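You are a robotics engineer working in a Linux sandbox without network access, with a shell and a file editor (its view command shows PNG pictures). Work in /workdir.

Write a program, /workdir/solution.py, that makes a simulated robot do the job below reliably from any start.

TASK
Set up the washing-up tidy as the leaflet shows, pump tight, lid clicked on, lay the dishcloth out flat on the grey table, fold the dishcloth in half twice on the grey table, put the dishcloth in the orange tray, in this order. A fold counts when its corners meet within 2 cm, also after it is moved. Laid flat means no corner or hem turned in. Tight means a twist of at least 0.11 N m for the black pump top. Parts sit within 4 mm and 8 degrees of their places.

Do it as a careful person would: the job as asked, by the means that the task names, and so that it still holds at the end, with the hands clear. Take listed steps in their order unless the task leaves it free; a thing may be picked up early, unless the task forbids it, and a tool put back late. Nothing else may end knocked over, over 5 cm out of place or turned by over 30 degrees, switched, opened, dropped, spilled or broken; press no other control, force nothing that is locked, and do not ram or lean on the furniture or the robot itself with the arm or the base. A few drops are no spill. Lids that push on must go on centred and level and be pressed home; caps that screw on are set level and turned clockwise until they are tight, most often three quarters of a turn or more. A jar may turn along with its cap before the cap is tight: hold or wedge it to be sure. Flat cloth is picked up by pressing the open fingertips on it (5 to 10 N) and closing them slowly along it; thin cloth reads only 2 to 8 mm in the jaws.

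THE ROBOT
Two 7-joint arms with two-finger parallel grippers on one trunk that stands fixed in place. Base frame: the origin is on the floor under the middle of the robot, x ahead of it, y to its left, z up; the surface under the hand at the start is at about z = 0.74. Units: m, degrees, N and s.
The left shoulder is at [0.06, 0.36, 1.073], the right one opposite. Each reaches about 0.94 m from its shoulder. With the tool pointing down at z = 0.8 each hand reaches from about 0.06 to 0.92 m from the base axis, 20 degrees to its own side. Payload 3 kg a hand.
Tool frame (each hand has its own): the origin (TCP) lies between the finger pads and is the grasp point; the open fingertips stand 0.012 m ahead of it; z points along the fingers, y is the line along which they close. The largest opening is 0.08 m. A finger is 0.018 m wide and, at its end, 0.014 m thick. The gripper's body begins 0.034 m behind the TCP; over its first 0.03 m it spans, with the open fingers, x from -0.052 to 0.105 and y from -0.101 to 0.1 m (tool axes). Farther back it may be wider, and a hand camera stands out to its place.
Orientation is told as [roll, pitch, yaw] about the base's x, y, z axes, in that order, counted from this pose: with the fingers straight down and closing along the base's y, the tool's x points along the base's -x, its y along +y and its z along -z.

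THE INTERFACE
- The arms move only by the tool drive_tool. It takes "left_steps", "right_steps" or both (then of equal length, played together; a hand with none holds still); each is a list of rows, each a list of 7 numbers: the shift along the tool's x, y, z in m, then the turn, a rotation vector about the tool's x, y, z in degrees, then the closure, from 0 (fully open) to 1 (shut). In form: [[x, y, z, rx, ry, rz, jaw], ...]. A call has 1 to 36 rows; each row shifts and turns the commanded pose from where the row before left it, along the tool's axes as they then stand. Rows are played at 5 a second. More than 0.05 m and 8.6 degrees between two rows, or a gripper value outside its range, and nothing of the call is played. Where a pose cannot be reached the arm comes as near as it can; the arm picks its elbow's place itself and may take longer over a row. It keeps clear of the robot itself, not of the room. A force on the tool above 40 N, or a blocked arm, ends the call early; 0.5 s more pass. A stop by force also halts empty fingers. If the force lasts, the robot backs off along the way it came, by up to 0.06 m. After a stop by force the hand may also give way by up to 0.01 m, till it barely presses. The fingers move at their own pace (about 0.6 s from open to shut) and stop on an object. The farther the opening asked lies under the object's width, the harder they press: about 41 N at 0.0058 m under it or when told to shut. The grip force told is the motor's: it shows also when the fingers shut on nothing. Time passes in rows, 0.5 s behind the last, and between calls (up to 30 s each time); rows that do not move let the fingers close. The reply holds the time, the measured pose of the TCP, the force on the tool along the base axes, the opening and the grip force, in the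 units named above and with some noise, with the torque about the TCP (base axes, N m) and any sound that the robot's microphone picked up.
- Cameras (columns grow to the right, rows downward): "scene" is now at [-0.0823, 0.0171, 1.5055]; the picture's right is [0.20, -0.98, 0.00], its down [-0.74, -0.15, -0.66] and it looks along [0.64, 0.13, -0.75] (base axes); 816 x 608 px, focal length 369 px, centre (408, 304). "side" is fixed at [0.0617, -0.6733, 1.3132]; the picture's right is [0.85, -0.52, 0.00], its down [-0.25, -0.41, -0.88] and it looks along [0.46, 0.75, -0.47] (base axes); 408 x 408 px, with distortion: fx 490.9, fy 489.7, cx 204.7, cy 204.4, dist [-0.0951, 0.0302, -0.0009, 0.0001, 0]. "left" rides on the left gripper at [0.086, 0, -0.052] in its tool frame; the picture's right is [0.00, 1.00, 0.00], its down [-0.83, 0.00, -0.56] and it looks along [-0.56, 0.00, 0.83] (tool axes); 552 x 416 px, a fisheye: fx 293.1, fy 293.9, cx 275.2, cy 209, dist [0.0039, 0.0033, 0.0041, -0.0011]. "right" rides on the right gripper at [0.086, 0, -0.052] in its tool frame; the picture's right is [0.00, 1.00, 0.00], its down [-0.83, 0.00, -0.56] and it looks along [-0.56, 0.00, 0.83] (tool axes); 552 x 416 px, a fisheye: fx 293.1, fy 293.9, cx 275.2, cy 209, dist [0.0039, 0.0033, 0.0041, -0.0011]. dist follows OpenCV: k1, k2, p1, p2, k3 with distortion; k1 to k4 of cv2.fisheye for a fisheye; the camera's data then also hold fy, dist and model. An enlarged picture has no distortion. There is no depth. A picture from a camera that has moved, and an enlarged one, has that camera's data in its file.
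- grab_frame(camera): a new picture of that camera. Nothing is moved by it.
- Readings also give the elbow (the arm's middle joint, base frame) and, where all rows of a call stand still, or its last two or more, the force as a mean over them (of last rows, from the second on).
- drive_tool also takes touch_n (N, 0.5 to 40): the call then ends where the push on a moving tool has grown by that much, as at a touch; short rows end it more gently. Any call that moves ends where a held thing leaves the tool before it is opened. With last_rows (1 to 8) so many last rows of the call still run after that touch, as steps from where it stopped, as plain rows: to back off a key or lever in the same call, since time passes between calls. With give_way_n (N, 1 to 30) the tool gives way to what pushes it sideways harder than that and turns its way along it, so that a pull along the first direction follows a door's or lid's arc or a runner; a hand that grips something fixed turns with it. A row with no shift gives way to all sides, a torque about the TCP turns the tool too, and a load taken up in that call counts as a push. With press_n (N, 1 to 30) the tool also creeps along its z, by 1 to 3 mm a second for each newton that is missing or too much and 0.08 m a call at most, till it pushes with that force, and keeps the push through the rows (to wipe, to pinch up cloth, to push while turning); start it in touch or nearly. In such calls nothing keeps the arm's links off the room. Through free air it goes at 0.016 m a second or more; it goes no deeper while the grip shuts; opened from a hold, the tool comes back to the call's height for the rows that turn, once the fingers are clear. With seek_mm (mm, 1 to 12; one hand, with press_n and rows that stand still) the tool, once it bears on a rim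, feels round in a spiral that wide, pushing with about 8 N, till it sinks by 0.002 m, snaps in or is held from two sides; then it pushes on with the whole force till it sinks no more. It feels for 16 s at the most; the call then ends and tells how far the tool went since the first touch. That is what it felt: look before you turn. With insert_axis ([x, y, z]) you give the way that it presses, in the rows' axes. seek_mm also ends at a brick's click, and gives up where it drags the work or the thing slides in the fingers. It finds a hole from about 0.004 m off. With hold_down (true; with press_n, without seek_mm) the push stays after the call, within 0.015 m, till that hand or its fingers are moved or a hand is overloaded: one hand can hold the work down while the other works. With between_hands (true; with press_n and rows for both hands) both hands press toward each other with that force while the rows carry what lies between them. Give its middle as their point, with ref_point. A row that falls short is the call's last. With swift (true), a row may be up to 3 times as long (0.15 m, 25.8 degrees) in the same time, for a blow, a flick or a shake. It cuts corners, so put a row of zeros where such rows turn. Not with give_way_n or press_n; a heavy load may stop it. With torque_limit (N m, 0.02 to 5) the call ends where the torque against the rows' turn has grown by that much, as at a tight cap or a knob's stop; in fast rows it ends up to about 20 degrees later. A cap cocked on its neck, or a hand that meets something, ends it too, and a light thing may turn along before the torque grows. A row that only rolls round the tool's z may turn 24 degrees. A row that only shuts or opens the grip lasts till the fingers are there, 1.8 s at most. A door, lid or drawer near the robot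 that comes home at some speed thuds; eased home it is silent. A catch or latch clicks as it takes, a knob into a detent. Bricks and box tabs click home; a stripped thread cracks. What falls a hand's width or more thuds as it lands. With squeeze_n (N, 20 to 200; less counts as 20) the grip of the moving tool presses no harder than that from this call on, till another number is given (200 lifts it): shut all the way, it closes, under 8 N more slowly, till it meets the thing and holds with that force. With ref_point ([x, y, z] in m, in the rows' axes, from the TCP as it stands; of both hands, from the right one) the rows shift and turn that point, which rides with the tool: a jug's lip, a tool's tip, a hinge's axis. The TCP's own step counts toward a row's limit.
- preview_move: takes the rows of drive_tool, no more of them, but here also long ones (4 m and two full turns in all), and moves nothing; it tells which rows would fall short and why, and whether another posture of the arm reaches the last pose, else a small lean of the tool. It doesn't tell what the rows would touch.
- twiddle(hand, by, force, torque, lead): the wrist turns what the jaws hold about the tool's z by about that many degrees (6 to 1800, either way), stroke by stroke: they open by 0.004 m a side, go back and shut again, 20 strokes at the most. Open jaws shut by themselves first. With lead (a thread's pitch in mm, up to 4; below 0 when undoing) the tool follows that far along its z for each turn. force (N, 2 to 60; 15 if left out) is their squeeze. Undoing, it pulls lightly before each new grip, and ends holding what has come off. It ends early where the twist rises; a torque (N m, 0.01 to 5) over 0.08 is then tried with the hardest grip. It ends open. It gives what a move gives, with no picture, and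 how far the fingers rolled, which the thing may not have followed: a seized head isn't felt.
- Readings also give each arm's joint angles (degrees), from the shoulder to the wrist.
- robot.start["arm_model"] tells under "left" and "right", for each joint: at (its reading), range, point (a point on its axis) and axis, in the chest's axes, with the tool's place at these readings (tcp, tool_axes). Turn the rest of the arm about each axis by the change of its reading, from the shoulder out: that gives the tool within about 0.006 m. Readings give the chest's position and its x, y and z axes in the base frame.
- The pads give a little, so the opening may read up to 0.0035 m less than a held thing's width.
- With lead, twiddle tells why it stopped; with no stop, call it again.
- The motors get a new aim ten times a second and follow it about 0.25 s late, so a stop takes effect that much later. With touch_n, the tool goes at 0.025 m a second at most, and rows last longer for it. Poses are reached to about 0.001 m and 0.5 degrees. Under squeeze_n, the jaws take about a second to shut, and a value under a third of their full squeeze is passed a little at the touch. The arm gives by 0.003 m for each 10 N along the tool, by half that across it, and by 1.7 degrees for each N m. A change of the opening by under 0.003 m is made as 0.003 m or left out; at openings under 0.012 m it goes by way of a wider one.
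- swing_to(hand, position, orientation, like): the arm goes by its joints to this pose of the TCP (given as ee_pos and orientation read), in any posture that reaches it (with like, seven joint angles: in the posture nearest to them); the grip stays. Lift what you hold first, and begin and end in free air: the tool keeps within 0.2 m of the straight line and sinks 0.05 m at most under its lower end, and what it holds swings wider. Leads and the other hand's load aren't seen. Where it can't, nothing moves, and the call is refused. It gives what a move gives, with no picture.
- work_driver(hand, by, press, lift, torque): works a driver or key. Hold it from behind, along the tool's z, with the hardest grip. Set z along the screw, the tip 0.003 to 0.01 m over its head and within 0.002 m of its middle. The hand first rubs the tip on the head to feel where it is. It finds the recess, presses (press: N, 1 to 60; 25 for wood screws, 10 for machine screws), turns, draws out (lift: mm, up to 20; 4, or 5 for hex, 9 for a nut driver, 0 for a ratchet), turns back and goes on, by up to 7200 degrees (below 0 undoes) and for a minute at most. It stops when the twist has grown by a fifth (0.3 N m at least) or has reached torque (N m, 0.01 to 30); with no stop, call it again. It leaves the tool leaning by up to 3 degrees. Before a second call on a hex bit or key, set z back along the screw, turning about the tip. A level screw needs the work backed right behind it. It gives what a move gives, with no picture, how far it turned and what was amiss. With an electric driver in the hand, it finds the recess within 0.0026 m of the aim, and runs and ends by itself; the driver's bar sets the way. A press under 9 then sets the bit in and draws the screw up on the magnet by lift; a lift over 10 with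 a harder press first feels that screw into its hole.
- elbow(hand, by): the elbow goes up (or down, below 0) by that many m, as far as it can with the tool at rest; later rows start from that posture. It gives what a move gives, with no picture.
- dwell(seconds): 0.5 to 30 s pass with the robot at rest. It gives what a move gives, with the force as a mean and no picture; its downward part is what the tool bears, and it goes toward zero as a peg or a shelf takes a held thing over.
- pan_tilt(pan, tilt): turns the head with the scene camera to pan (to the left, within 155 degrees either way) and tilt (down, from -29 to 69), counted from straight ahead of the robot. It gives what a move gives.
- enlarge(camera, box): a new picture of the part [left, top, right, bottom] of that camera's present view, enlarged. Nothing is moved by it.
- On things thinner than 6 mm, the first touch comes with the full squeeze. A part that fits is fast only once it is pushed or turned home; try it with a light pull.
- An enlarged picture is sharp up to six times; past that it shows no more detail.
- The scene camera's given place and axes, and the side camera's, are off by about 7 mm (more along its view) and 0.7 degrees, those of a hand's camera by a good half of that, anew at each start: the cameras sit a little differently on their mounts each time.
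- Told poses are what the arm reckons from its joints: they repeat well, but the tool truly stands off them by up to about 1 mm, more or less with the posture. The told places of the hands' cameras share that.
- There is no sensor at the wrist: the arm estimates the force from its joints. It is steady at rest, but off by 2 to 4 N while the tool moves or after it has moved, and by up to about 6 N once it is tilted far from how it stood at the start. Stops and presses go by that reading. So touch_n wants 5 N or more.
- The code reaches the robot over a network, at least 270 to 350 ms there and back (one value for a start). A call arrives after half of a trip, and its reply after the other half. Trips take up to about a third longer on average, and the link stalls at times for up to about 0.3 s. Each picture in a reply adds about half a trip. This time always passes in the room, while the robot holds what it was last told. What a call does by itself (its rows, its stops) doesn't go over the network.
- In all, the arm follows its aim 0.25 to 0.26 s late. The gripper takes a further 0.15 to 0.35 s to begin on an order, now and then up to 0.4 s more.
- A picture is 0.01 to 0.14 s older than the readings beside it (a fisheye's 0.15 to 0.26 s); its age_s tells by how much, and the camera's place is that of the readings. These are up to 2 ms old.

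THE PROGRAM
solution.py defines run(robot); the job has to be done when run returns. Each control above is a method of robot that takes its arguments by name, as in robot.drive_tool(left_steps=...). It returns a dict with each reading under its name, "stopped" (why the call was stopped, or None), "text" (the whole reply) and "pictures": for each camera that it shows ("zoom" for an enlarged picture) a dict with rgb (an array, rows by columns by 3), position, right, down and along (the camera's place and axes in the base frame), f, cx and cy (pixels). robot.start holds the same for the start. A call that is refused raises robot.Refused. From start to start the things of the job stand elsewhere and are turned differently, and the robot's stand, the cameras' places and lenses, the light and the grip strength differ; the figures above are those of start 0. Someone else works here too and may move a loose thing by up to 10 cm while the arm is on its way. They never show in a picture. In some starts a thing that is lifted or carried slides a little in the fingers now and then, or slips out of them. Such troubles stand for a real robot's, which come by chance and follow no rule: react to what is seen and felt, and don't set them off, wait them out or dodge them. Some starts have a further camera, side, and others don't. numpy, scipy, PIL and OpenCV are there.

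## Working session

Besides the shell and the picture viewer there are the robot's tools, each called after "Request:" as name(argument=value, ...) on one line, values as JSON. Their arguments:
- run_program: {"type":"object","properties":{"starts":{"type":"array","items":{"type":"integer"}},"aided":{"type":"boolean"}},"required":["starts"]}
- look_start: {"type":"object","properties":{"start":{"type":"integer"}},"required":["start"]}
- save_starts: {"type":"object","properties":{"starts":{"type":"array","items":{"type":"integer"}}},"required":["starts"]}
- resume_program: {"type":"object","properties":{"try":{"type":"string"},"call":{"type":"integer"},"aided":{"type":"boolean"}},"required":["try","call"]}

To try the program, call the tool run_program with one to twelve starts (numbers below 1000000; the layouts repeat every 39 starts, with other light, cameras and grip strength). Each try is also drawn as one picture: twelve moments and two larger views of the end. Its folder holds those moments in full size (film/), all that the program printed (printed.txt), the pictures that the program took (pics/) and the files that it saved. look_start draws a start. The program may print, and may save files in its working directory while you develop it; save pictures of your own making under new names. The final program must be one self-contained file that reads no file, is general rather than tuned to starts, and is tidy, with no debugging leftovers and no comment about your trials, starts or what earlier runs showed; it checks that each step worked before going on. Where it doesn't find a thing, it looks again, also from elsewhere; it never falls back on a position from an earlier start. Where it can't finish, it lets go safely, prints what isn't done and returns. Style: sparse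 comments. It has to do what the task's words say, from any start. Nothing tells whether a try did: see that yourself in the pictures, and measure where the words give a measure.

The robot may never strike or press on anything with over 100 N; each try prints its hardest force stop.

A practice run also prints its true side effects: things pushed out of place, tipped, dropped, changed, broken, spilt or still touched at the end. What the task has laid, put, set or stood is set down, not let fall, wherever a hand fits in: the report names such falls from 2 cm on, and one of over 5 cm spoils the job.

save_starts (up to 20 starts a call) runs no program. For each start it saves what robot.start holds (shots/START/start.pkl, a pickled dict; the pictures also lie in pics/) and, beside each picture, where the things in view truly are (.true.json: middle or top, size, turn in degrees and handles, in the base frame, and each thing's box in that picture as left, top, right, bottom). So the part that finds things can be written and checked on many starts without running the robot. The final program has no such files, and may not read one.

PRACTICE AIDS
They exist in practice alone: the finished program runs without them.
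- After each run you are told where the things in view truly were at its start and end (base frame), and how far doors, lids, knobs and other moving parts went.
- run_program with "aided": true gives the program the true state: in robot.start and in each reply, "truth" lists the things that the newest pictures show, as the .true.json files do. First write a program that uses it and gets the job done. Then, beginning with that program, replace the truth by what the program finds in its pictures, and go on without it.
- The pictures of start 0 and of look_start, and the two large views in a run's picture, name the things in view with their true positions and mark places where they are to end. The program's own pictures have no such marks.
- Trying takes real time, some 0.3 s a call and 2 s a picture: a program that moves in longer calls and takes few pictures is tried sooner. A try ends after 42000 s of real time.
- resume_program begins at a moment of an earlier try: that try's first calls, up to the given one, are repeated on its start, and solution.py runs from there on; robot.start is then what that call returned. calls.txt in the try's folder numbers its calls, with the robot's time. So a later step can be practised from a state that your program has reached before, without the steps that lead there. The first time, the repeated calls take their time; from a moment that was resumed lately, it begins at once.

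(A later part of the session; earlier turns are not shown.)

View /workdir/runs/052_start277/film.png

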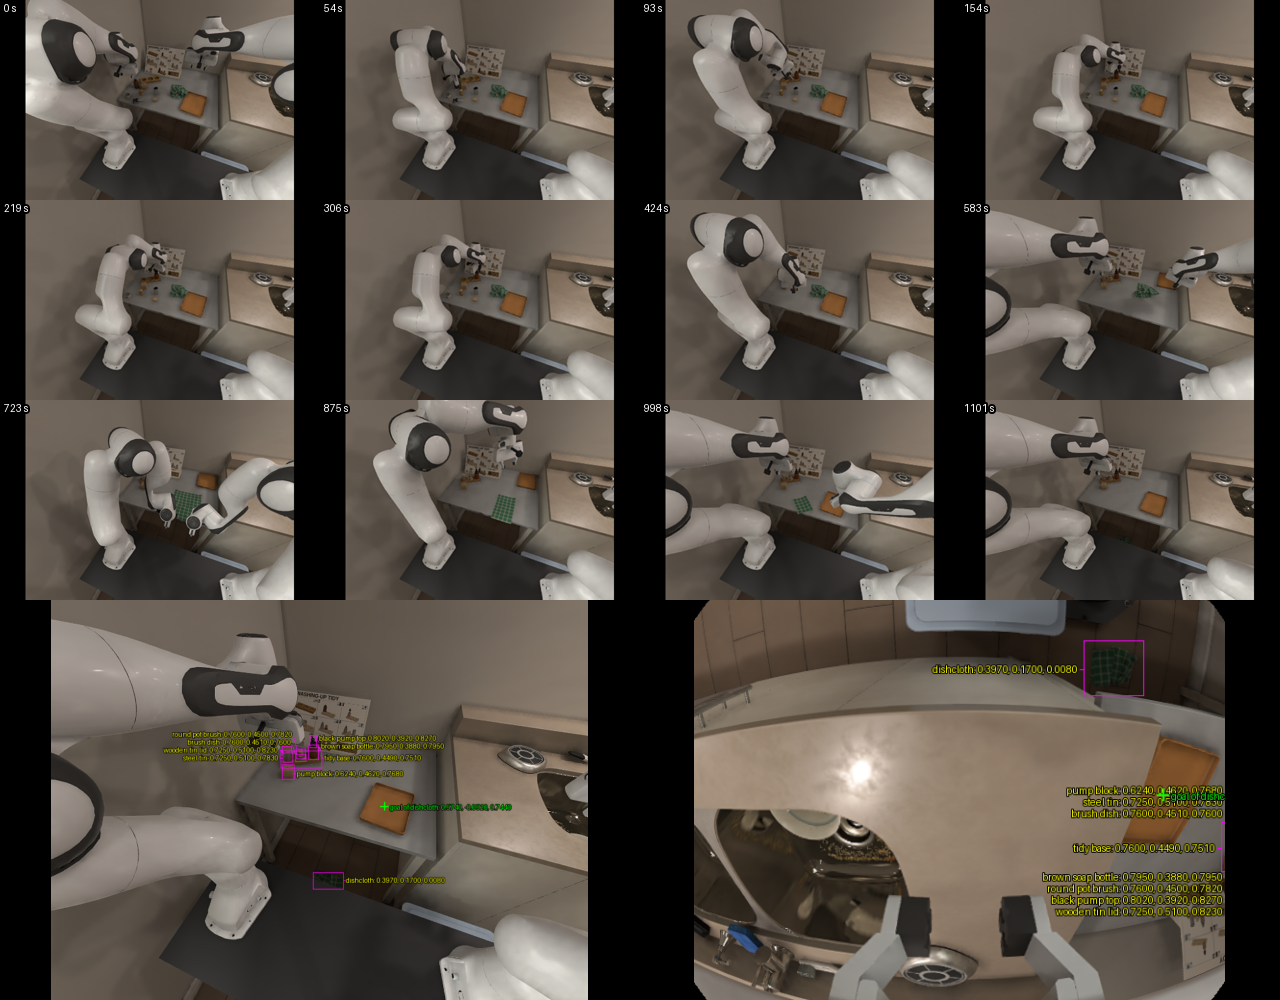

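```bash
cd /workdir && wc -l src/*.py && cat src/a_core.py
```

```text
   460 src/a_core.py
    78 src/b_room.py
    70 src/c_view.py
   445 src/d_parts.py
   153 src/e_sheet.py
   433 src/f_tidy.py
   151 src/g_courses.py
   488 src/g_laundry.py
    18 src/h_run.py
  2296 total
"""Sets up the washing-up tidy, lays the dishcloth flat, folds it twice and puts it in the tray."""
from collections import namedtuple
from contextlib import suppress

import cv2
import numpy as np
from scipy import ndimage
from scipy.optimize import least_squares
from scipy.spatial.transform import Rotation

TABLE = 0.74
AHEAD, LEFT, UP = np.eye(3)
OPEN = 0.08
GIVE = 0.00045  # m per N that the arm yields downward


class Trouble(Exception):
    """A step did not work out."""


# ---------------------------------------------------------------- geometry

def vec(*parts):
    return np.hstack(parts).astype(float)


def norm(v):
    return np.linalg.norm(v, axis=-1)


def unit(v):
    return v / np.maximum(norm(v), 1e-12)[..., None]


def wrap(angle, period=360.0):
    return (angle + period / 2) % period - period / 2


def heading(angle):
    a = np.radians(angle)
    return np.stack([np.cos(a), np.sin(a), np.zeros_like(a)], -1)


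def bearing(v):
    return np.degrees(np.arctan2(v[..., 1], v[..., 0]))


def at_height(p, z):
    return vec(p[:2], z)


def spin(rotvec):
    return Rotation.from_rotvec(rotvec, degrees=True).as_matrix()


def spin_of(matrix):
    return Rotation.from_matrix(matrix).as_rotvec(degrees=True)


def tool_axes(yaw, pitch=0.0, roll=0.0):
    return Rotation.from_euler('xyz', [roll, pitch, yaw], degrees=True).as_matrix() * [-1, 1, -1]


def apply(matrix, v):
    return (matrix @ v[..., None])[..., 0]


def spins(rotvecs):
    return spin(rotvecs.reshape(-1, 3)).reshape(rotvecs.shape + (3,))


def lattice(*ranges):
    return np.stack(np.meshgrid(*ranges, indexing='ij'), -1).reshape(-1, len(ranges))


def balls(points, radius=0.0):
    points = np.atleast_2d(points)
    return np.c_[points, np.full(len(points), radius)]


# ---------------------------------------------------------------- obstacles

def box(centre, size, axes=np.eye(3)):
    def distance(points):
        d = np.abs((points - centre) @ axes) - np.asarray(size) / 2
        return norm(np.maximum(d, 0)) + np.minimum(d.max(-1), 0)
    return distance


def cylinder(foot, axis, radius, low, high):
    def distance(points):
        d = points - foot
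        along = d @ axis
        across = np.sqrt(np.maximum((d * d).sum(-1) - along ** 2, 0)) - radius
        beyond = np.maximum(low - along, along - high)
        return np.hypot(np.maximum(across, 0), np.maximum(beyond, 0)) + np.minimum(np.maximum(across, beyond), 0)
    return distance


def half_space(point, normal):
    return lambda points: (points - point) @ normal


def cluster(spheres):
    def distance(points):
        squares = (points ** 2).sum(-1)[..., None] - 2 * points @ spheres[:, :3].T + (spheres[:, :3] ** 2).sum(-1)
        return (np.sqrt(np.maximum(squares, 0)) - spheres[:, 3]).min(-1)
    return distance


def clearance(solids, spheres):
    """Least distance of each set of spheres (..., n, 4) from the solids."""
    least = np.full(spheres.shape[:-2], 1.0)
    for solid in solids:
        least = np.minimum(least, (solid(spheres[..., :3]) - spheres[..., 3]).min(-1))
    return least


def separation(first, second):
    """Least distance between two sets of spheres (..., n, 4)."""
    a, b = first[..., :3], second[..., :3]
    squares = (a ** 2).sum(-1)[..., :, None] - 2 * a @ np.swapaxes(b, -1, -2) + (b ** 2).sum(-1)[..., None, :]
    return (np.sqrt(np.maximum(squares, 0)) - first[..., :, None, 3] - second[..., None, :, 3]).min((-1, -2))


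def carried(spheres, pos, axes):
    centres = spheres[:, :3] @ np.swapaxes(axes, -1, -2) + pos[..., None, :]
    return np.concatenate([centres, np.broadcast_to(spheres[:, 3:], centres.shape[:-1] + (1,))], -1)


def finger_spheres(gap):
    outline = [(0, 0.012), (0.014, 0.012), (0, -0.002), (0.016, -0.002), (0.021, -0.014), (0.027, -0.027)]
    return balls([(x, side * (gap / 2 + y), z) for side in (-1, 1) for x in (-0.009, 0, 0.009) for y, z in outline])


PALM = np.vstack([
    balls(lattice([-0.012, 0.012], np.linspace(-0.093, 0.093, 15), [-0.043]), 0.009),
    balls(lattice([0], np.linspace(-0.082, 0.082, 7), [-0.062, -0.09]), 0.022),
    balls(lattice([-0.043], [-0.008, 0.008], [-0.051, -0.073]), 0.01),
    balls([(0.094, 0, -0.062)], 0.021),
    balls(np.linspace((0.03, 0, -0.09), (0.075, 0, -0.07), 5), 0.009),
    balls(lattice([0], [0], [-0.125, -0.155, -0.2]), 0.046),
    balls(lattice([0], [-0.075, 0.075], [-0.13]), 0.026)])
HULL = np.vstack([PALM[PALM[:, 3] > 0.02], balls(lattice([0], [-0.035, 0, 0.035], [-0.012]), 0.025), balls((-0.038, 0, -0.062), 0.019)])


# ---------------------------------------------------------------- kinematics

class Chain:
    """Kinematics of one arm, for many postures at once (angles in degrees)."""

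    def __init__(self, model, chest, chest_axes, side):
        frame = np.array(chest_axes, float).T
        self.at = np.array(model['at'], float)
        self.low, self.high = np.array(model['range'], float).T
        self.points = np.array(model['point']) @ frame.T + chest
        self.axes = unit(np.array(model['axis']) @ frame.T)
        self.tcp = frame @ model['tcp'] + chest
        self.tool = Rotation.from_matrix(frame @ np.array(model['tool_axes']).T).as_matrix()
        shoulder, _, upper, elbow, wrist, _, last = self.points
        ahead = self.axes[4] * np.sign(self.axes[4] @ (wrist - elbow))
        inward = -side * self.axes[5]
        self.flesh = {
            2: np.vstack([balls(np.linspace(shoulder, upper, 4)[1:], 0.075), balls(elbow + side * 0.05 * self.axes[3], 0.066)]),
            3: np.vstack([balls(elbow - side * 0.05 * self.axes[3], 0.066), balls(wrist - 0.37 * ahead, 0.07)]),
            4: np.vstack([balls([wrist - d * ahead for d in (0.3, 0.24)], 0.064),
                          balls([wrist - d * ahead + s * inward for d, s in ((0.18, 0.04), (0.12, 0.07), (0.06, 0.08))], 0.052),
                          balls(wrist + 0.07 * inward, 0.061)]),
            5: np.vstack([balls(np.linspace(wrist, last - 0.145 * self.tool[:, 2], 3), 0.054), balls(last - 0.045 * self.tool[:, 2], 0.05)])}

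    def links(self, q):
        turn, shift, frames = np.eye(3), np.zeros(3), []
        for i in range(7):
            a = np.radians(q[..., i] - self.at[i])[..., None, None]
            k = np.cross(np.eye(3), self.axes[i])
            step = np.eye(3) + np.sin(a) * k + (1 - np.cos(a)) * (k @ k)
            shift = shift + apply(turn, self.points[i] - step @ self.points[i])
            turn = turn @ step
            frames.append((turn, shift))
        return frames

    def pose(self, q):
        turn, shift = self.links(q)[-1]
        return turn @ self.tcp + shift, turn @ self.tool

    def spheres(self, q):
        frames = self.links(q)
        return np.concatenate([carried(s, frames[i][1], frames[i][0]) for i, s in self.flesh.items()], -2)

    def approach(self, q, pos, axes, rounds, swivel=None):
        """Least joint motion toward the pose; with swivel, the elbow goes that far out of the arm's upright plane."""
        for _ in range(rounds):
            frames = self.links(q)
            points = np.stack([turn @ p + shift for (turn, shift), p in zip(frames, self.points)], -2)
            hinges = np.stack([turn @ a for (turn, _), a in zip(frames, self.axes)], -2)
            turn, shift = frames[-1]
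            now = turn @ self.tcp + shift
            twist = 0.5 * np.cross(turn @ self.tool, axes, axis=-2).sum(-1)
            error = np.concatenate([pos - now, 0.3 * twist], -1)
            slope = np.concatenate([np.cross(hinges, now[..., None, :] - points), 0.3 * hinges], -1)
            if swivel is not None:
                across = unit(np.cross(UP, points[..., 4, :] - self.points[0]))
                out = ((points[..., 3, :] - self.points[0]) * across).sum(-1)
                lever = (np.cross(hinges, points[..., 3:4, :] - points) * across[..., None, :]).sum(-1) * (np.arange(7) < 3)
                error = np.concatenate([error, 0.3 * (swivel - out)[..., None]], -1)
                slope = np.concatenate([slope, 0.3 * lever[..., None]], -1)
            damped = np.swapaxes(slope, -1, -2) @ slope + 2e-5 * np.eye(error.shape[-1])
            step = np.degrees(slope @ np.linalg.solve(damped, error[..., None]))[..., 0]
            q = q + step / np.maximum(np.abs(step).max(-1, keepdims=True) / 25, 1)
        return q

    def solve(self, pos, axes, swivel):
        wrist = pos - 0.207 * axes[..., 2] - self.points[0]
        q = np.zeros(pos.shape[:-1] + (7,)) + [0, 0, 0, 120, 0, 60, 0]
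        q[..., 0] = bearing(wrist) * self.axes[0, 2]
        q[..., 1] = np.interp(norm(wrist[..., :2]), [0.3, 0.55, 0.8], [-35, 5, 65])
        q[..., 3] = np.interp(norm(wrist), [0.3, 0.55, 0.8], [165, 125, 45])
        for _ in range(2):
            turn, _ = self.links(q)[-1]
            now = turn @ self.tool
            rest = np.swapaxes(now, -1, -2) @ axes
            roll = np.degrees(np.arctan2(rest[..., 1, 0] - rest[..., 0, 1], rest[..., 0, 0] + rest[..., 1, 1]))
            q[..., 6] += roll * np.sign(self.axes[6] @ self.tool[:, 2])
            q = self.approach(q, pos, axes, 9, swivel)
        # Of the two shoulder postures with the same elbow, take the one whose upper arm is not rolled over.
        q[..., :3] = np.where(np.abs(wrap(q[..., 2:3])) > 100, q[..., :3] * (1, -1, 1) + (180, 0, 180), q[..., :3])
        middle = (self.low + self.high) / 2
        return self.approach(middle + wrap(q - middle), pos, axes, 3)

    def follow(self, q, positions, axes):
        """Postures along a path (first index), and for each step whether the arm gets there in comfort."""
        path = []
        for p, a in zip(positions, axes):
            q = self.approach(q, p, a, 3)
            path.append(q)
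        path = np.array(path)
        p, a = self.pose(path)
        reached = (norm(p - positions) < 0.001) & (np.abs(a - axes).max((-1, -2)) < 0.01)
        return path, reached & (self.leeway(path) > 3) & (path[..., 3] > 30)

    def leeway(self, q):
        return np.minimum(q - self.low, self.high - q).min(-1)

    def unsteadiness(self, q):
        """Where the joints turn far for a little height, the arm misjudges its force and chatters in contact."""
        pos, axes = self.pose(q)
        return np.maximum(norm(self.approach(q, pos + 0.001 * UP, axes, 1) - q) - 0.33, 0)


# ---------------------------------------------------------------- the robot

Pose = namedtuple('Pose', 'pos axes')
Station = namedtuple('Station', 'cost pos axes above q room tag')


class Hand:
    def __init__(self, body, name, side):
        start = body.robot.start
        self.body, self.name, self.side = body, name, side
        self.chain = Chain(start['arm_model'][name], np.array(start['chest position']), start['chest axes'], side)
        self.load = np.zeros((0, 4))
        self.read(start)
        self.aim = Pose(self.pos, self.axes)
        self.jaw = self.closure

    def read(self, reply):
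        if self.name + '_ee_pos' in reply:
            self.pos, angles, self.force, self.torque, self.q = (
                np.array(reply[f'{self.name}_{key}'], float) for key in ('ee_pos', 'orientation', 'ft_force', 'ft_torque', 'joint angles'))
            self.axes = tool_axes(*angles[::-1])
            self.gap = reply[self.name + '_finger_gap']
            self.closure = 1.0 if reply[self.name + '_grasp_force'] > 5 else float(np.clip(1 - self.gap / OPEN, 0, 1))

    @property
    def other(self):
        return self.body.right if self.side > 0 else self.body.left

    def spheres(self, q, load=None):
        load = self.load if load is None else load
        own = np.vstack([PALM, finger_spheres(self.gap), load])
        return np.concatenate([self.chain.spheres(q), carried(own, *self.chain.pose(q))], -2)

    def hull(self, q):
        return np.concatenate([self.chain.spheres(q), carried(HULL, *self.chain.pose(q))], -2)

    def bulk(self):
        return cluster(self.hull(self.q))

    def stations(self, options, solids, gap, rise, margin=0.003, load=None, near=(), alone=False, keep=40):
        """Ranks tool poses (pos, axes, cost, tag) that can be reached straight down from `rise` above.

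        The solids in `near` only have to clear the palm and the arm.
        """
        if not options:
            return []
        pos, axes, cost = (np.array([o[i] for o in options], float) for i in range(3))
        fingers = finger_spheres(gap) if load is None else np.vstack([finger_spheres(gap), load])
        solids, near, mate = list(solids), list(near), [] if alone else [self.other.bulk()]
        room = clearance(solids + near, carried(PALM, pos, axes))
        for share in (0, 0.15, 0.4, 1):
            ok = room > margin
            lifted = pos[ok] + share * rise * UP
            room[ok] = np.minimum(room[ok], clearance(solids, carried(fingers, lifted, axes[ok])))
            if share:
                room[ok] = np.minimum(room[ok], clearance(solids + near, carried(PALM, lifted, axes[ok])))
        wrist = norm(pos - 0.207 * axes[..., 2] - self.chain.points[0])
        usable = np.flatnonzero((room > margin) & (wrist < 0.81))
        order = usable[np.argsort((cost + crowding(room))[usable])]
        found = []
        for first in range(0, len(order), keep):
            swivels = -self.side * np.array([0, 0.07, 0.15, -0.07])
            index = np.repeat(order[first:first + keep], len(swivels))
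            swivel = np.tile(swivels, len(index) // len(swivels))
            heights = np.linspace(0, rise, 2 + int(rise / 0.03))[:, None, None] * UP
            q = self.chain.solve(pos[index], axes[index], swivel)
            path, fine = self.chain.follow(q, pos[index] + heights, np.broadcast_to(axes[index], (len(heights),) + axes[index].shape))
            arm_room = clearance(solids + near + mate, self.chain.spheres(path)).min(0)
            hand_room = clearance(mate, carried(PALM, pos[index] + heights, axes[index])).min(0)
            strain = (np.maximum(15 - self.chain.leeway(path).min(0), 0) / 10 + np.maximum(12 - path[..., 5].min(0), 0) / 6
                      + np.maximum(45 - path[..., 3].min(0), 0) / 15 + np.abs(path[-1] - self.q).max(-1) / 300 + (q[:, 2] / 90) ** 2
                      + 6 * self.chain.unsteadiness(q))
            total = cost[index] + crowding(room[index]) + crowding(np.minimum(arm_room, hand_room) / 2) + strain
            for k in np.flatnonzero(fine.all(0) & (arm_room > margin + 0.003) & (hand_room > 0.01)):
                i = index[k]
                found.append(Station(total[k], pos[i], axes[i], pos[i] + rise * UP, path[-1, k], room[i], options[i][3]))
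            if len(found) > 5:
                break
        return sorted(found, key=lambda s: s.cost)

    def swing_room(self, start, end, solids, level):
        """Clearance of a move by the joints, or -1 if it strays or tips what is held."""
        q = np.linspace(start, end, 3 + int(np.abs(end - start).max() / 4))
        pos, axes = self.chain.pose(q)
        line = np.linspace(pos[0], pos[-1], 20)
        stray = norm(pos[:, None] - line).min(1).max() > 0.17 or pos[:, 2].min() < min(pos[0, 2], pos[-1, 2]) - 0.04
        if stray or (level and (axes[:, 2] @ axes[0, 2]).min() < np.cos(np.radians(level))):
            return -1
        room = clearance(solids, self.spheres(q))
        needed = np.minimum(np.minimum(room[0] + 0.002 * np.arange(len(q)), room[-1] + 0.002 * np.arange(len(q))[::-1]) - 0.003, 0.025)
        return (room - needed).min()

    def route(self, goal, solids, level, detour):
        solids = list(solids) + [self.other.bulk()]
        if not detour and self.swing_room(self.q, goal, solids, level) > 0:
            return [goal]
        (start_pos, start_axes), (end_pos, end_axes) = self.chain.pose(self.q), self.chain.pose(goal)
        random = np.random.default_rng(detour)
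        for attempt in range(13 * detour, 60):
            count = 1 + attempt % 3
            shares = (np.arange(count) + random.uniform(0.2, 0.8, count) if attempt > 2 else np.arange(count) + 0.5) / count
            q = self.q + shares[:, None] * (goal - self.q)
            pos = start_pos + shares[:, None] * (end_pos - start_pos)
            pos = pos + [0, -0.03 * self.side, 0.03] + random.uniform(-1, 1, (count, 3)) * min(0.004 * attempt, 0.12) + 0.002 * attempt * UP
            axes = self.chain.pose(q)[1]
            if level:
                lean = np.cross(apply(axes, start_axes[2]), UP)
                axes = spin(np.degrees(np.arcsin(np.clip(norm(lean), 0, 1)))[:, None] * unit(lean)) @ axes
            q = self.chain.approach(q, pos, axes, 8)
            stops = [self.q, *q, goal]
            free = self.chain.leeway(q).min() > 3 and clearance(solids, self.spheres(q)).min() > 0.02
            if free and all(self.swing_room(a, b, solids, level) > 0 for a, b in zip(stops, stops[1:])):
                return stops[1:]
        return None

    def swing(self, stations, solids, level=None):
        """Goes above the first of the stations to which there is a free way."""
        queue = [(station, 0) for station in stations[:8]]
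        for station, detour in queue:
            route = self.route(station.q, solids, level, detour)
            if route is None:
                continue
            try:
                for q in route:
                    pos, axes = (station.above, station.axes) if q is route[-1] else self.chain.pose(q)
                    angles = Rotation.from_matrix(axes * [-1, 1, -1]).as_euler('xyz', degrees=True)
                    reply = self.body.call('swing_to', hand=self.name, position=pos.tolist(), orientation=angles.tolist(), like=q.tolist())
                    self.aim = Pose(self.pos, self.axes) if reply['stopped'] else Pose(pos, axes)
                    if reply['stopped']:
                        raise Trouble(f'the {self.name} arm was stopped: {reply["stopped"]}')
                return station
            except self.body.robot.Refused as e:
                log('   REFUSED', e)  #DEV
                queue.append((station, detour + 1))
        raise Trouble(f'there is no free way for the {self.name} arm')

    def go_home(self, solids):
        pos = vec(0.4, 0.36 if self.side > 0 else -0.48, 1.1)
        if norm(self.pos - pos) > 0.03:
            self.swing(self.stations([(pos, tool_axes(yaw), abs(yaw) / 50, None) for yaw in (0, -20, 20)], solids, self.gap, 0.0), solids)

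    def park(self, solids):
        try:
            self.go_home(solids)
        except Trouble:
            self.other.go_home(solids)
            self.go_home(solids)

    def rows(self, poses):
        rows = []
        for pos, axes, jaw in poses:
            rows.append([*((pos - self.aim.pos) @ self.aim.axes).tolist(), *spin_of(self.aim.axes.T @ axes).tolist(), float(jaw)])
            self.aim, self.jaw = Pose(pos, axes), float(jaw)
        return rows

    def resync(self, stopped, pressed):
        """Rows count from the commanded pose, which stops and presses shift."""
        if stopped:
            self.aim = Pose(self.pos, self.axes)
            if abs(self.closure - self.jaw) > 0.05:
                self.jaw = self.closure
        elif pressed:
            self.aim = Pose(self.pos - GIVE * self.force[2] * UP, self.aim.axes)
        elif norm(self.force) < 7 and (norm(self.aim.pos - self.pos) > 0.005 or norm(spin_of(self.aim.axes @ self.axes.T)) > 1.5):
            self.aim = Pose(self.pos, self.axes)

    def path(self, pos=None, axes=None, step=0.03, turn=7.0, count=1, start=None):
        start = start or self.aim
        shift = np.zeros(3) if pos is None else pos - start[0]
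        rotvec = np.zeros(3) if axes is None else spin_of(axes @ start[1].T)
        count = int(max(count, np.ceil(norm(shift) / step), np.ceil(norm(rotvec) / turn)))
        return [(start[0] + s * shift, spin(s * rotvec) @ start[1], self.jaw) for s in np.arange(1, count + 1) / count]

    def move(self, pos=None, axes=None, step=0.03, turn=7.0, count=1, **options):
        return self.body.play({self: self.path(pos, axes, step, turn, count)}, **options)

    def set_gap(self, gap, **options):
        self.jaw = float(np.clip(1 - gap / OPEN, 0, 1))
        return self.move(**options)

    def press(self, force, rows, **options):
        return self.move(count=rows, press_n=force, insert_axis=(-UP @ self.axes).tolist(), **options)


def crowding(room):
    return 3 * np.exp(-np.maximum(room, 0) / 0.007)


class Body:
    def __init__(self, robot):
        self.robot = robot
        self.left, self.right = Hand(self, 'left', 1), Hand(self, 'right', -1)
        self.heard = ''

    def call(self, control, **arguments):
        reply = getattr(self.robot, control)(**arguments)
        self.left.read(reply)
        self.right.read(reply)
        self.heard += str(reply.get('heard') or '')
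        trace(self, control, arguments, reply)  #DEV
        return reply

    def play(self, paths, **options):
        rows = {hand.name + '_steps': hand.rows(poses) for hand, poses in paths.items()}
        for first in range(0, len(next(iter(rows.values()))), 36):
            reply = self.call('drive_tool', **{key: r[first:first + 36] for key, r in rows.items()}, **options)
            if reply['stopped']:
                break
        for hand in paths:
            hand.resync(reply['stopped'], 'press_n' in options)
        return reply
```

```bash
cd /workdir && cat src/g_courses.py
```

```text
# ---------------------------------------------------------------- courses for one hand or both

# A way is a list of marks; the jaws close along the bearing `closing`, and `pace` is the length of a row.
Mark = namedtuple('Mark', 'pos closing tilt gap pace')
Step = namedtuple('Step', 'pos axes gap pace')
Course = namedtuple('Course', 'cost steps tag station', defaults=[None, None])
AWKWARD = 19


def steps_of(hand, way, flip, lean=0.0):
    """The fingertips tilt toward the closing bearing and lean to its left; high up, they also lean to keep the wrist in easy reach."""
    pos, closing, tilt, gap, pace = (np.array(column, float) for column in zip(*way))
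    ahead, height = heading(closing), pos[:, 2] - TABLE
    axes = spin(tilt[:, None] * np.cross(ahead, UP)) @ spin((lean * ahead.T).T) @ spin((closing + flip)[:, None] * UP) @ tool_axes(0)
    wrist = pos - 0.207 * axes[..., 2] - hand.chain.points[0]
    far = np.clip(norm(wrist) - 0.755, 0, 0.1) * np.clip((height - 0.05) / 0.05, 0, 1)
    near = np.clip(0.28 - wrist[:, 0], 0, 0.11) * np.clip((height - 0.08) / 0.12, 0, 1)
    ease = far[:, None] * unit(np.cross(wrist, UP)) + near[:, None] * LEFT
    return list(map(Step, pos, spin(300 * ease * (gap == 0)[:, None]) @ axes, gap, pace))


def refined(pos, axes):
    """Paths (first index) with poses put in so that no step is long, and where the given poses now are."""
    more, given = [(pos[0], axes[0])], [0]
    for i in range(len(pos) - 1):
        shift, turn = pos[i + 1] - pos[i], spin_of(axes[i + 1] @ np.swapaxes(axes[i], -1, -2))
        count = int(np.ceil(max(norm(shift).max() / 0.05, norm(turn).max() / 12) - 0.001))
        more += [(pos[i] + n / count * shift, spin(n / count * turn) @ axes[i]) for n in range(1, count + 1)]
        given.append(len(more) - 1)
    return *map(np.array, zip(*more)), np.array(given)


class Crew:
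    """Chooses among courses and plays them. A plan gives a course for each hand that takes part."""

    def __init__(self, body, room):
        self.body, self.room, self.hands = body, room, (body.left, body.right)

    def rank(self, hand, courses, without, from_here=False):
        """The courses that the arm follows best, their costs, and the room that they take at each step."""
        level, *solids = self.room.solids('cloth', *without)
        options = [(c.steps[0].pos, c.steps[0].axes, c.cost, n) for n, c in enumerate(courses)]
        if from_here:
            stations = [Station(cost, hand.pos, hand.axes, hand.pos, hand.q, None, n) for *_, cost, n in options]
        else:
            stations = hand.stations(options, [level] + solids, courses[0].steps[0].gap, 0.05, alone=True, keep=len(options))
        if not stations:
            raise Trouble(f'the {hand.name} hand cannot get there')
        poses = [[(s.above, s.axes)] + courses[s.tag].steps for s in stations]
        pos, axes, given = refined(*(np.array([[pose[i] for pose in row] for row in poses]).swapaxes(0, 1) for i in range(2)))
        q, fine = hand.chain.follow(np.array([s.q for s in stations]), pos, axes)
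        bears = (pos[..., 2] < TABLE + 0.015) & (pos[..., 0] > self.room.front + 0.04)
        cost = (np.array([s.cost for s in stations]) + np.maximum(20 - hand.chain.leeway(q).min(0), 0) / 10 + 300 * (bears * hand.chain.unsteadiness(q)).max(0) ** 2
                + np.maximum(50 - q[..., 3].min(0), 0) / 6 + np.maximum(10 - np.abs(q[..., 5]).min(0), 0) / 3 + 40 * ~fine.all(0))
        order = np.argsort(cost)
        keep = order[np.sort(np.unique([stations[i].tag for i in order], return_index=True)[1])][:48]
        q, pos, axes = q[:, keep], pos[:, keep], axes[:, keep]
        table = box(vec(self.room.front + 0.5, 0, TABLE - 0.1), (1, 2, 0.2))
        fingers = np.array([carried(finger_spheres(step.gap), pos[i], axes[i]) for step, i in zip(courses[0].steps, given[1:])])
        room = np.vstack([clearance(solids + [table], hand.chain.spheres(q)) / 2, clearance(solids + [table], carried(PALM, pos, axes)),
                          clearance(solids, fingers)]).min(0)
        ranked = [courses[stations[i].tag]._replace(station=stations[i]) for i in keep]
        return ranked, cost[keep] + crowding(room) + 40 * (room < 0.003), hand.hull(q[given])

    def together(self, courses, from_here=False):
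        """The cheapest plan for both hands, from a function that lists a hand's courses."""
        (lefts, left_costs, left_hulls), (rights, right_costs, right_hulls) = (self.rank(hand, courses(hand), (), from_here) for hand in self.hands)
        apart = np.array([separation(left_hulls[:, i, None], right_hulls).min(0) for i in range(len(lefts))])
        costs = left_costs[:, None] + right_costs + crowding(apart / 2) + 40 * (apart < 0.004)
        i, j = np.unravel_index(costs.argmin(), costs.shape)
        log('   PLAN both %.1f' % costs[i, j], lefts[i].tag, rights[j].tag, 'apart %.3f' % apart[i, j])  #DEV
        if costs[i, j] > AWKWARD:
            raise Trouble('the hands cannot do that together')
        return dict(zip(self.hands, (lefts[i], rights[j])))

    def alone(self, courses, *without, hands=None):
        best = AWKWARD, None
        for hand in hands or self.hands:
            try:
                ranked, costs, _ = self.rank(hand, courses(hand), without)
            except Trouble:
                continue
            if costs.min() < best[0]:
                best = costs.min(), {hand: ranked[costs.argmin()]}
        if not best[1]:
            raise Trouble('neither hand can do that')
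        log('   PLAN %s %.1f' % (next(iter(best[1])).name, best[0]), next(iter(best[1].values())).tag)  #DEV
        return best[1]

    def arrive(self, plan):
        """The hands come one after the other, a little wide of their places, and then to their first steps."""
        self.body.play({hand: [(*hand.aim, 1 - course.steps[0].gap / OPEN)] for hand, course in plan.items()})
        middle, hands = np.mean([course.station.pos for course in plan.values()], 0), list(plan)[::-1]
        hands[0].other.park(self.room.solids())
        for hand in hands:
            station = plan[hand].station
            places = station.above + np.array([0.04, 0.08, 0.12, 0.16])[:, None] * (unit(at_height(station.pos - middle, 0)) + UP / 2)
            postures, fine = hand.chain.follow(station.q, places, [station.axes] * len(places))
            fine &= clearance(self.room.solids(), hand.hull(postures)) > 0.01
            hand.swing([station._replace(above=p, q=q) for p, q in zip(places[fine], postures[fine])] + [station], self.room.solids())
        self.play({hand: [c.steps[0]._replace(pos=c.station.above), c.steps[0]] for hand, c in plan.items()})

    def play(self, steps, **options):
        """Gives whether a touch has ended the steps; where the cloth slips out, they go on."""
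        paths = {hand: [(*hand.aim, hand.jaw)] for hand in steps}
        for goals in zip(*steps.values()):
            goals = dict(zip(steps, goals))
            count = max(max(len(hand.path(goal.pos, goal.axes, goal.pace, 8.0, start=paths[hand][-1])),
                            abs(OPEN * (1 - paths[hand][-1][2]) - goal.gap) / (2 * goal.pace)) for hand, goal in goals.items())
            for hand, goal in goals.items():
                poses = hand.path(goal.pos, goal.axes, 1, 180, round(count), paths[hand][-1])
                jaws = np.linspace(paths[hand][-1][2], 1 - goal.gap / OPEN, len(poses) + 1)[1:]
                paths[hand] += [(pos, axes, jaw) for (pos, axes, _), jaw in zip(poses, jaws)]
        stopped = self.body.play({hand: path[1:] for hand, path in paths.items()}, **options)['stopped'] or ''
        if 'left the tool' in stopped:
            log('   SLIP')  #DEV
            for hand in steps:
                hand.jaw = 1.0
            done = 1 + np.argmin([norm(step.pos - hand.pos) + 10 * step.gap for step in steps[hand]])
            return done < len(steps[hand]) and self.play({hand: rest[done:] for hand, rest in steps.items()}, **options)
        if stopped and 'touch_n' not in options:
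            raise Trouble('a hand was stopped: ' + stopped)
        return bool(stopped)

    def perform(self, plan, first, last=None, **options):
        return self.play({hand: course.steps[first:last] for hand, course in plan.items()}, **options)

    def bear(self, plan, force, last):
        """Goes down to the second step till each hand bears with about that force, and on to the last step at that height."""
        rest = {hand: hand.force[2] for hand in plan}
        sinks = {hand: 0.7 * GIVE * force - 0.009 * norm(hand.axes[:2, 2]) for hand in plan}
        lowered = lambda hand, steps: [step._replace(pos=step.pos - sinks[hand] * UP) for step in steps]
        for _ in range(4):
            self.play({hand: lowered(hand, course.steps[1:2] * 2) for hand, course in plan.items()})
            missing = {hand: force - (hand.force[2] - rest[hand] + (hand.pos[2] - hand.aim.pos[2]) / GIVE) / 2 for hand in plan}
            if max(map(abs, missing.values())) < 0.3 * force + 0.5:
                break
            sinks = {hand: sinks[hand] + GIVE * missing[hand] for hand in plan}
        self.play({hand: lowered(hand, course.steps[2:last]) for hand, course in plan.items()})

    def check_grip(self, plan, least, most):
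        """Backs out unless the jaws of each hand are between these openings."""
        if any(hand.gap > most for hand in plan):
            self.body.play({hand: hand.path(count=3) for hand in plan})
        log('   HELD', [hand.gap for hand in plan])  #DEV
        if not all(least < hand.gap < most for hand in plan):
            self.back_out(plan)
            raise Trouble('the grip has missed')

    def back_out(self, plan):
        self.play({hand: [c.steps[0]._replace(pos=pos) for pos in (hand.pos, c.steps[0].pos, c.station.above)] for hand, c in plan.items()})
```

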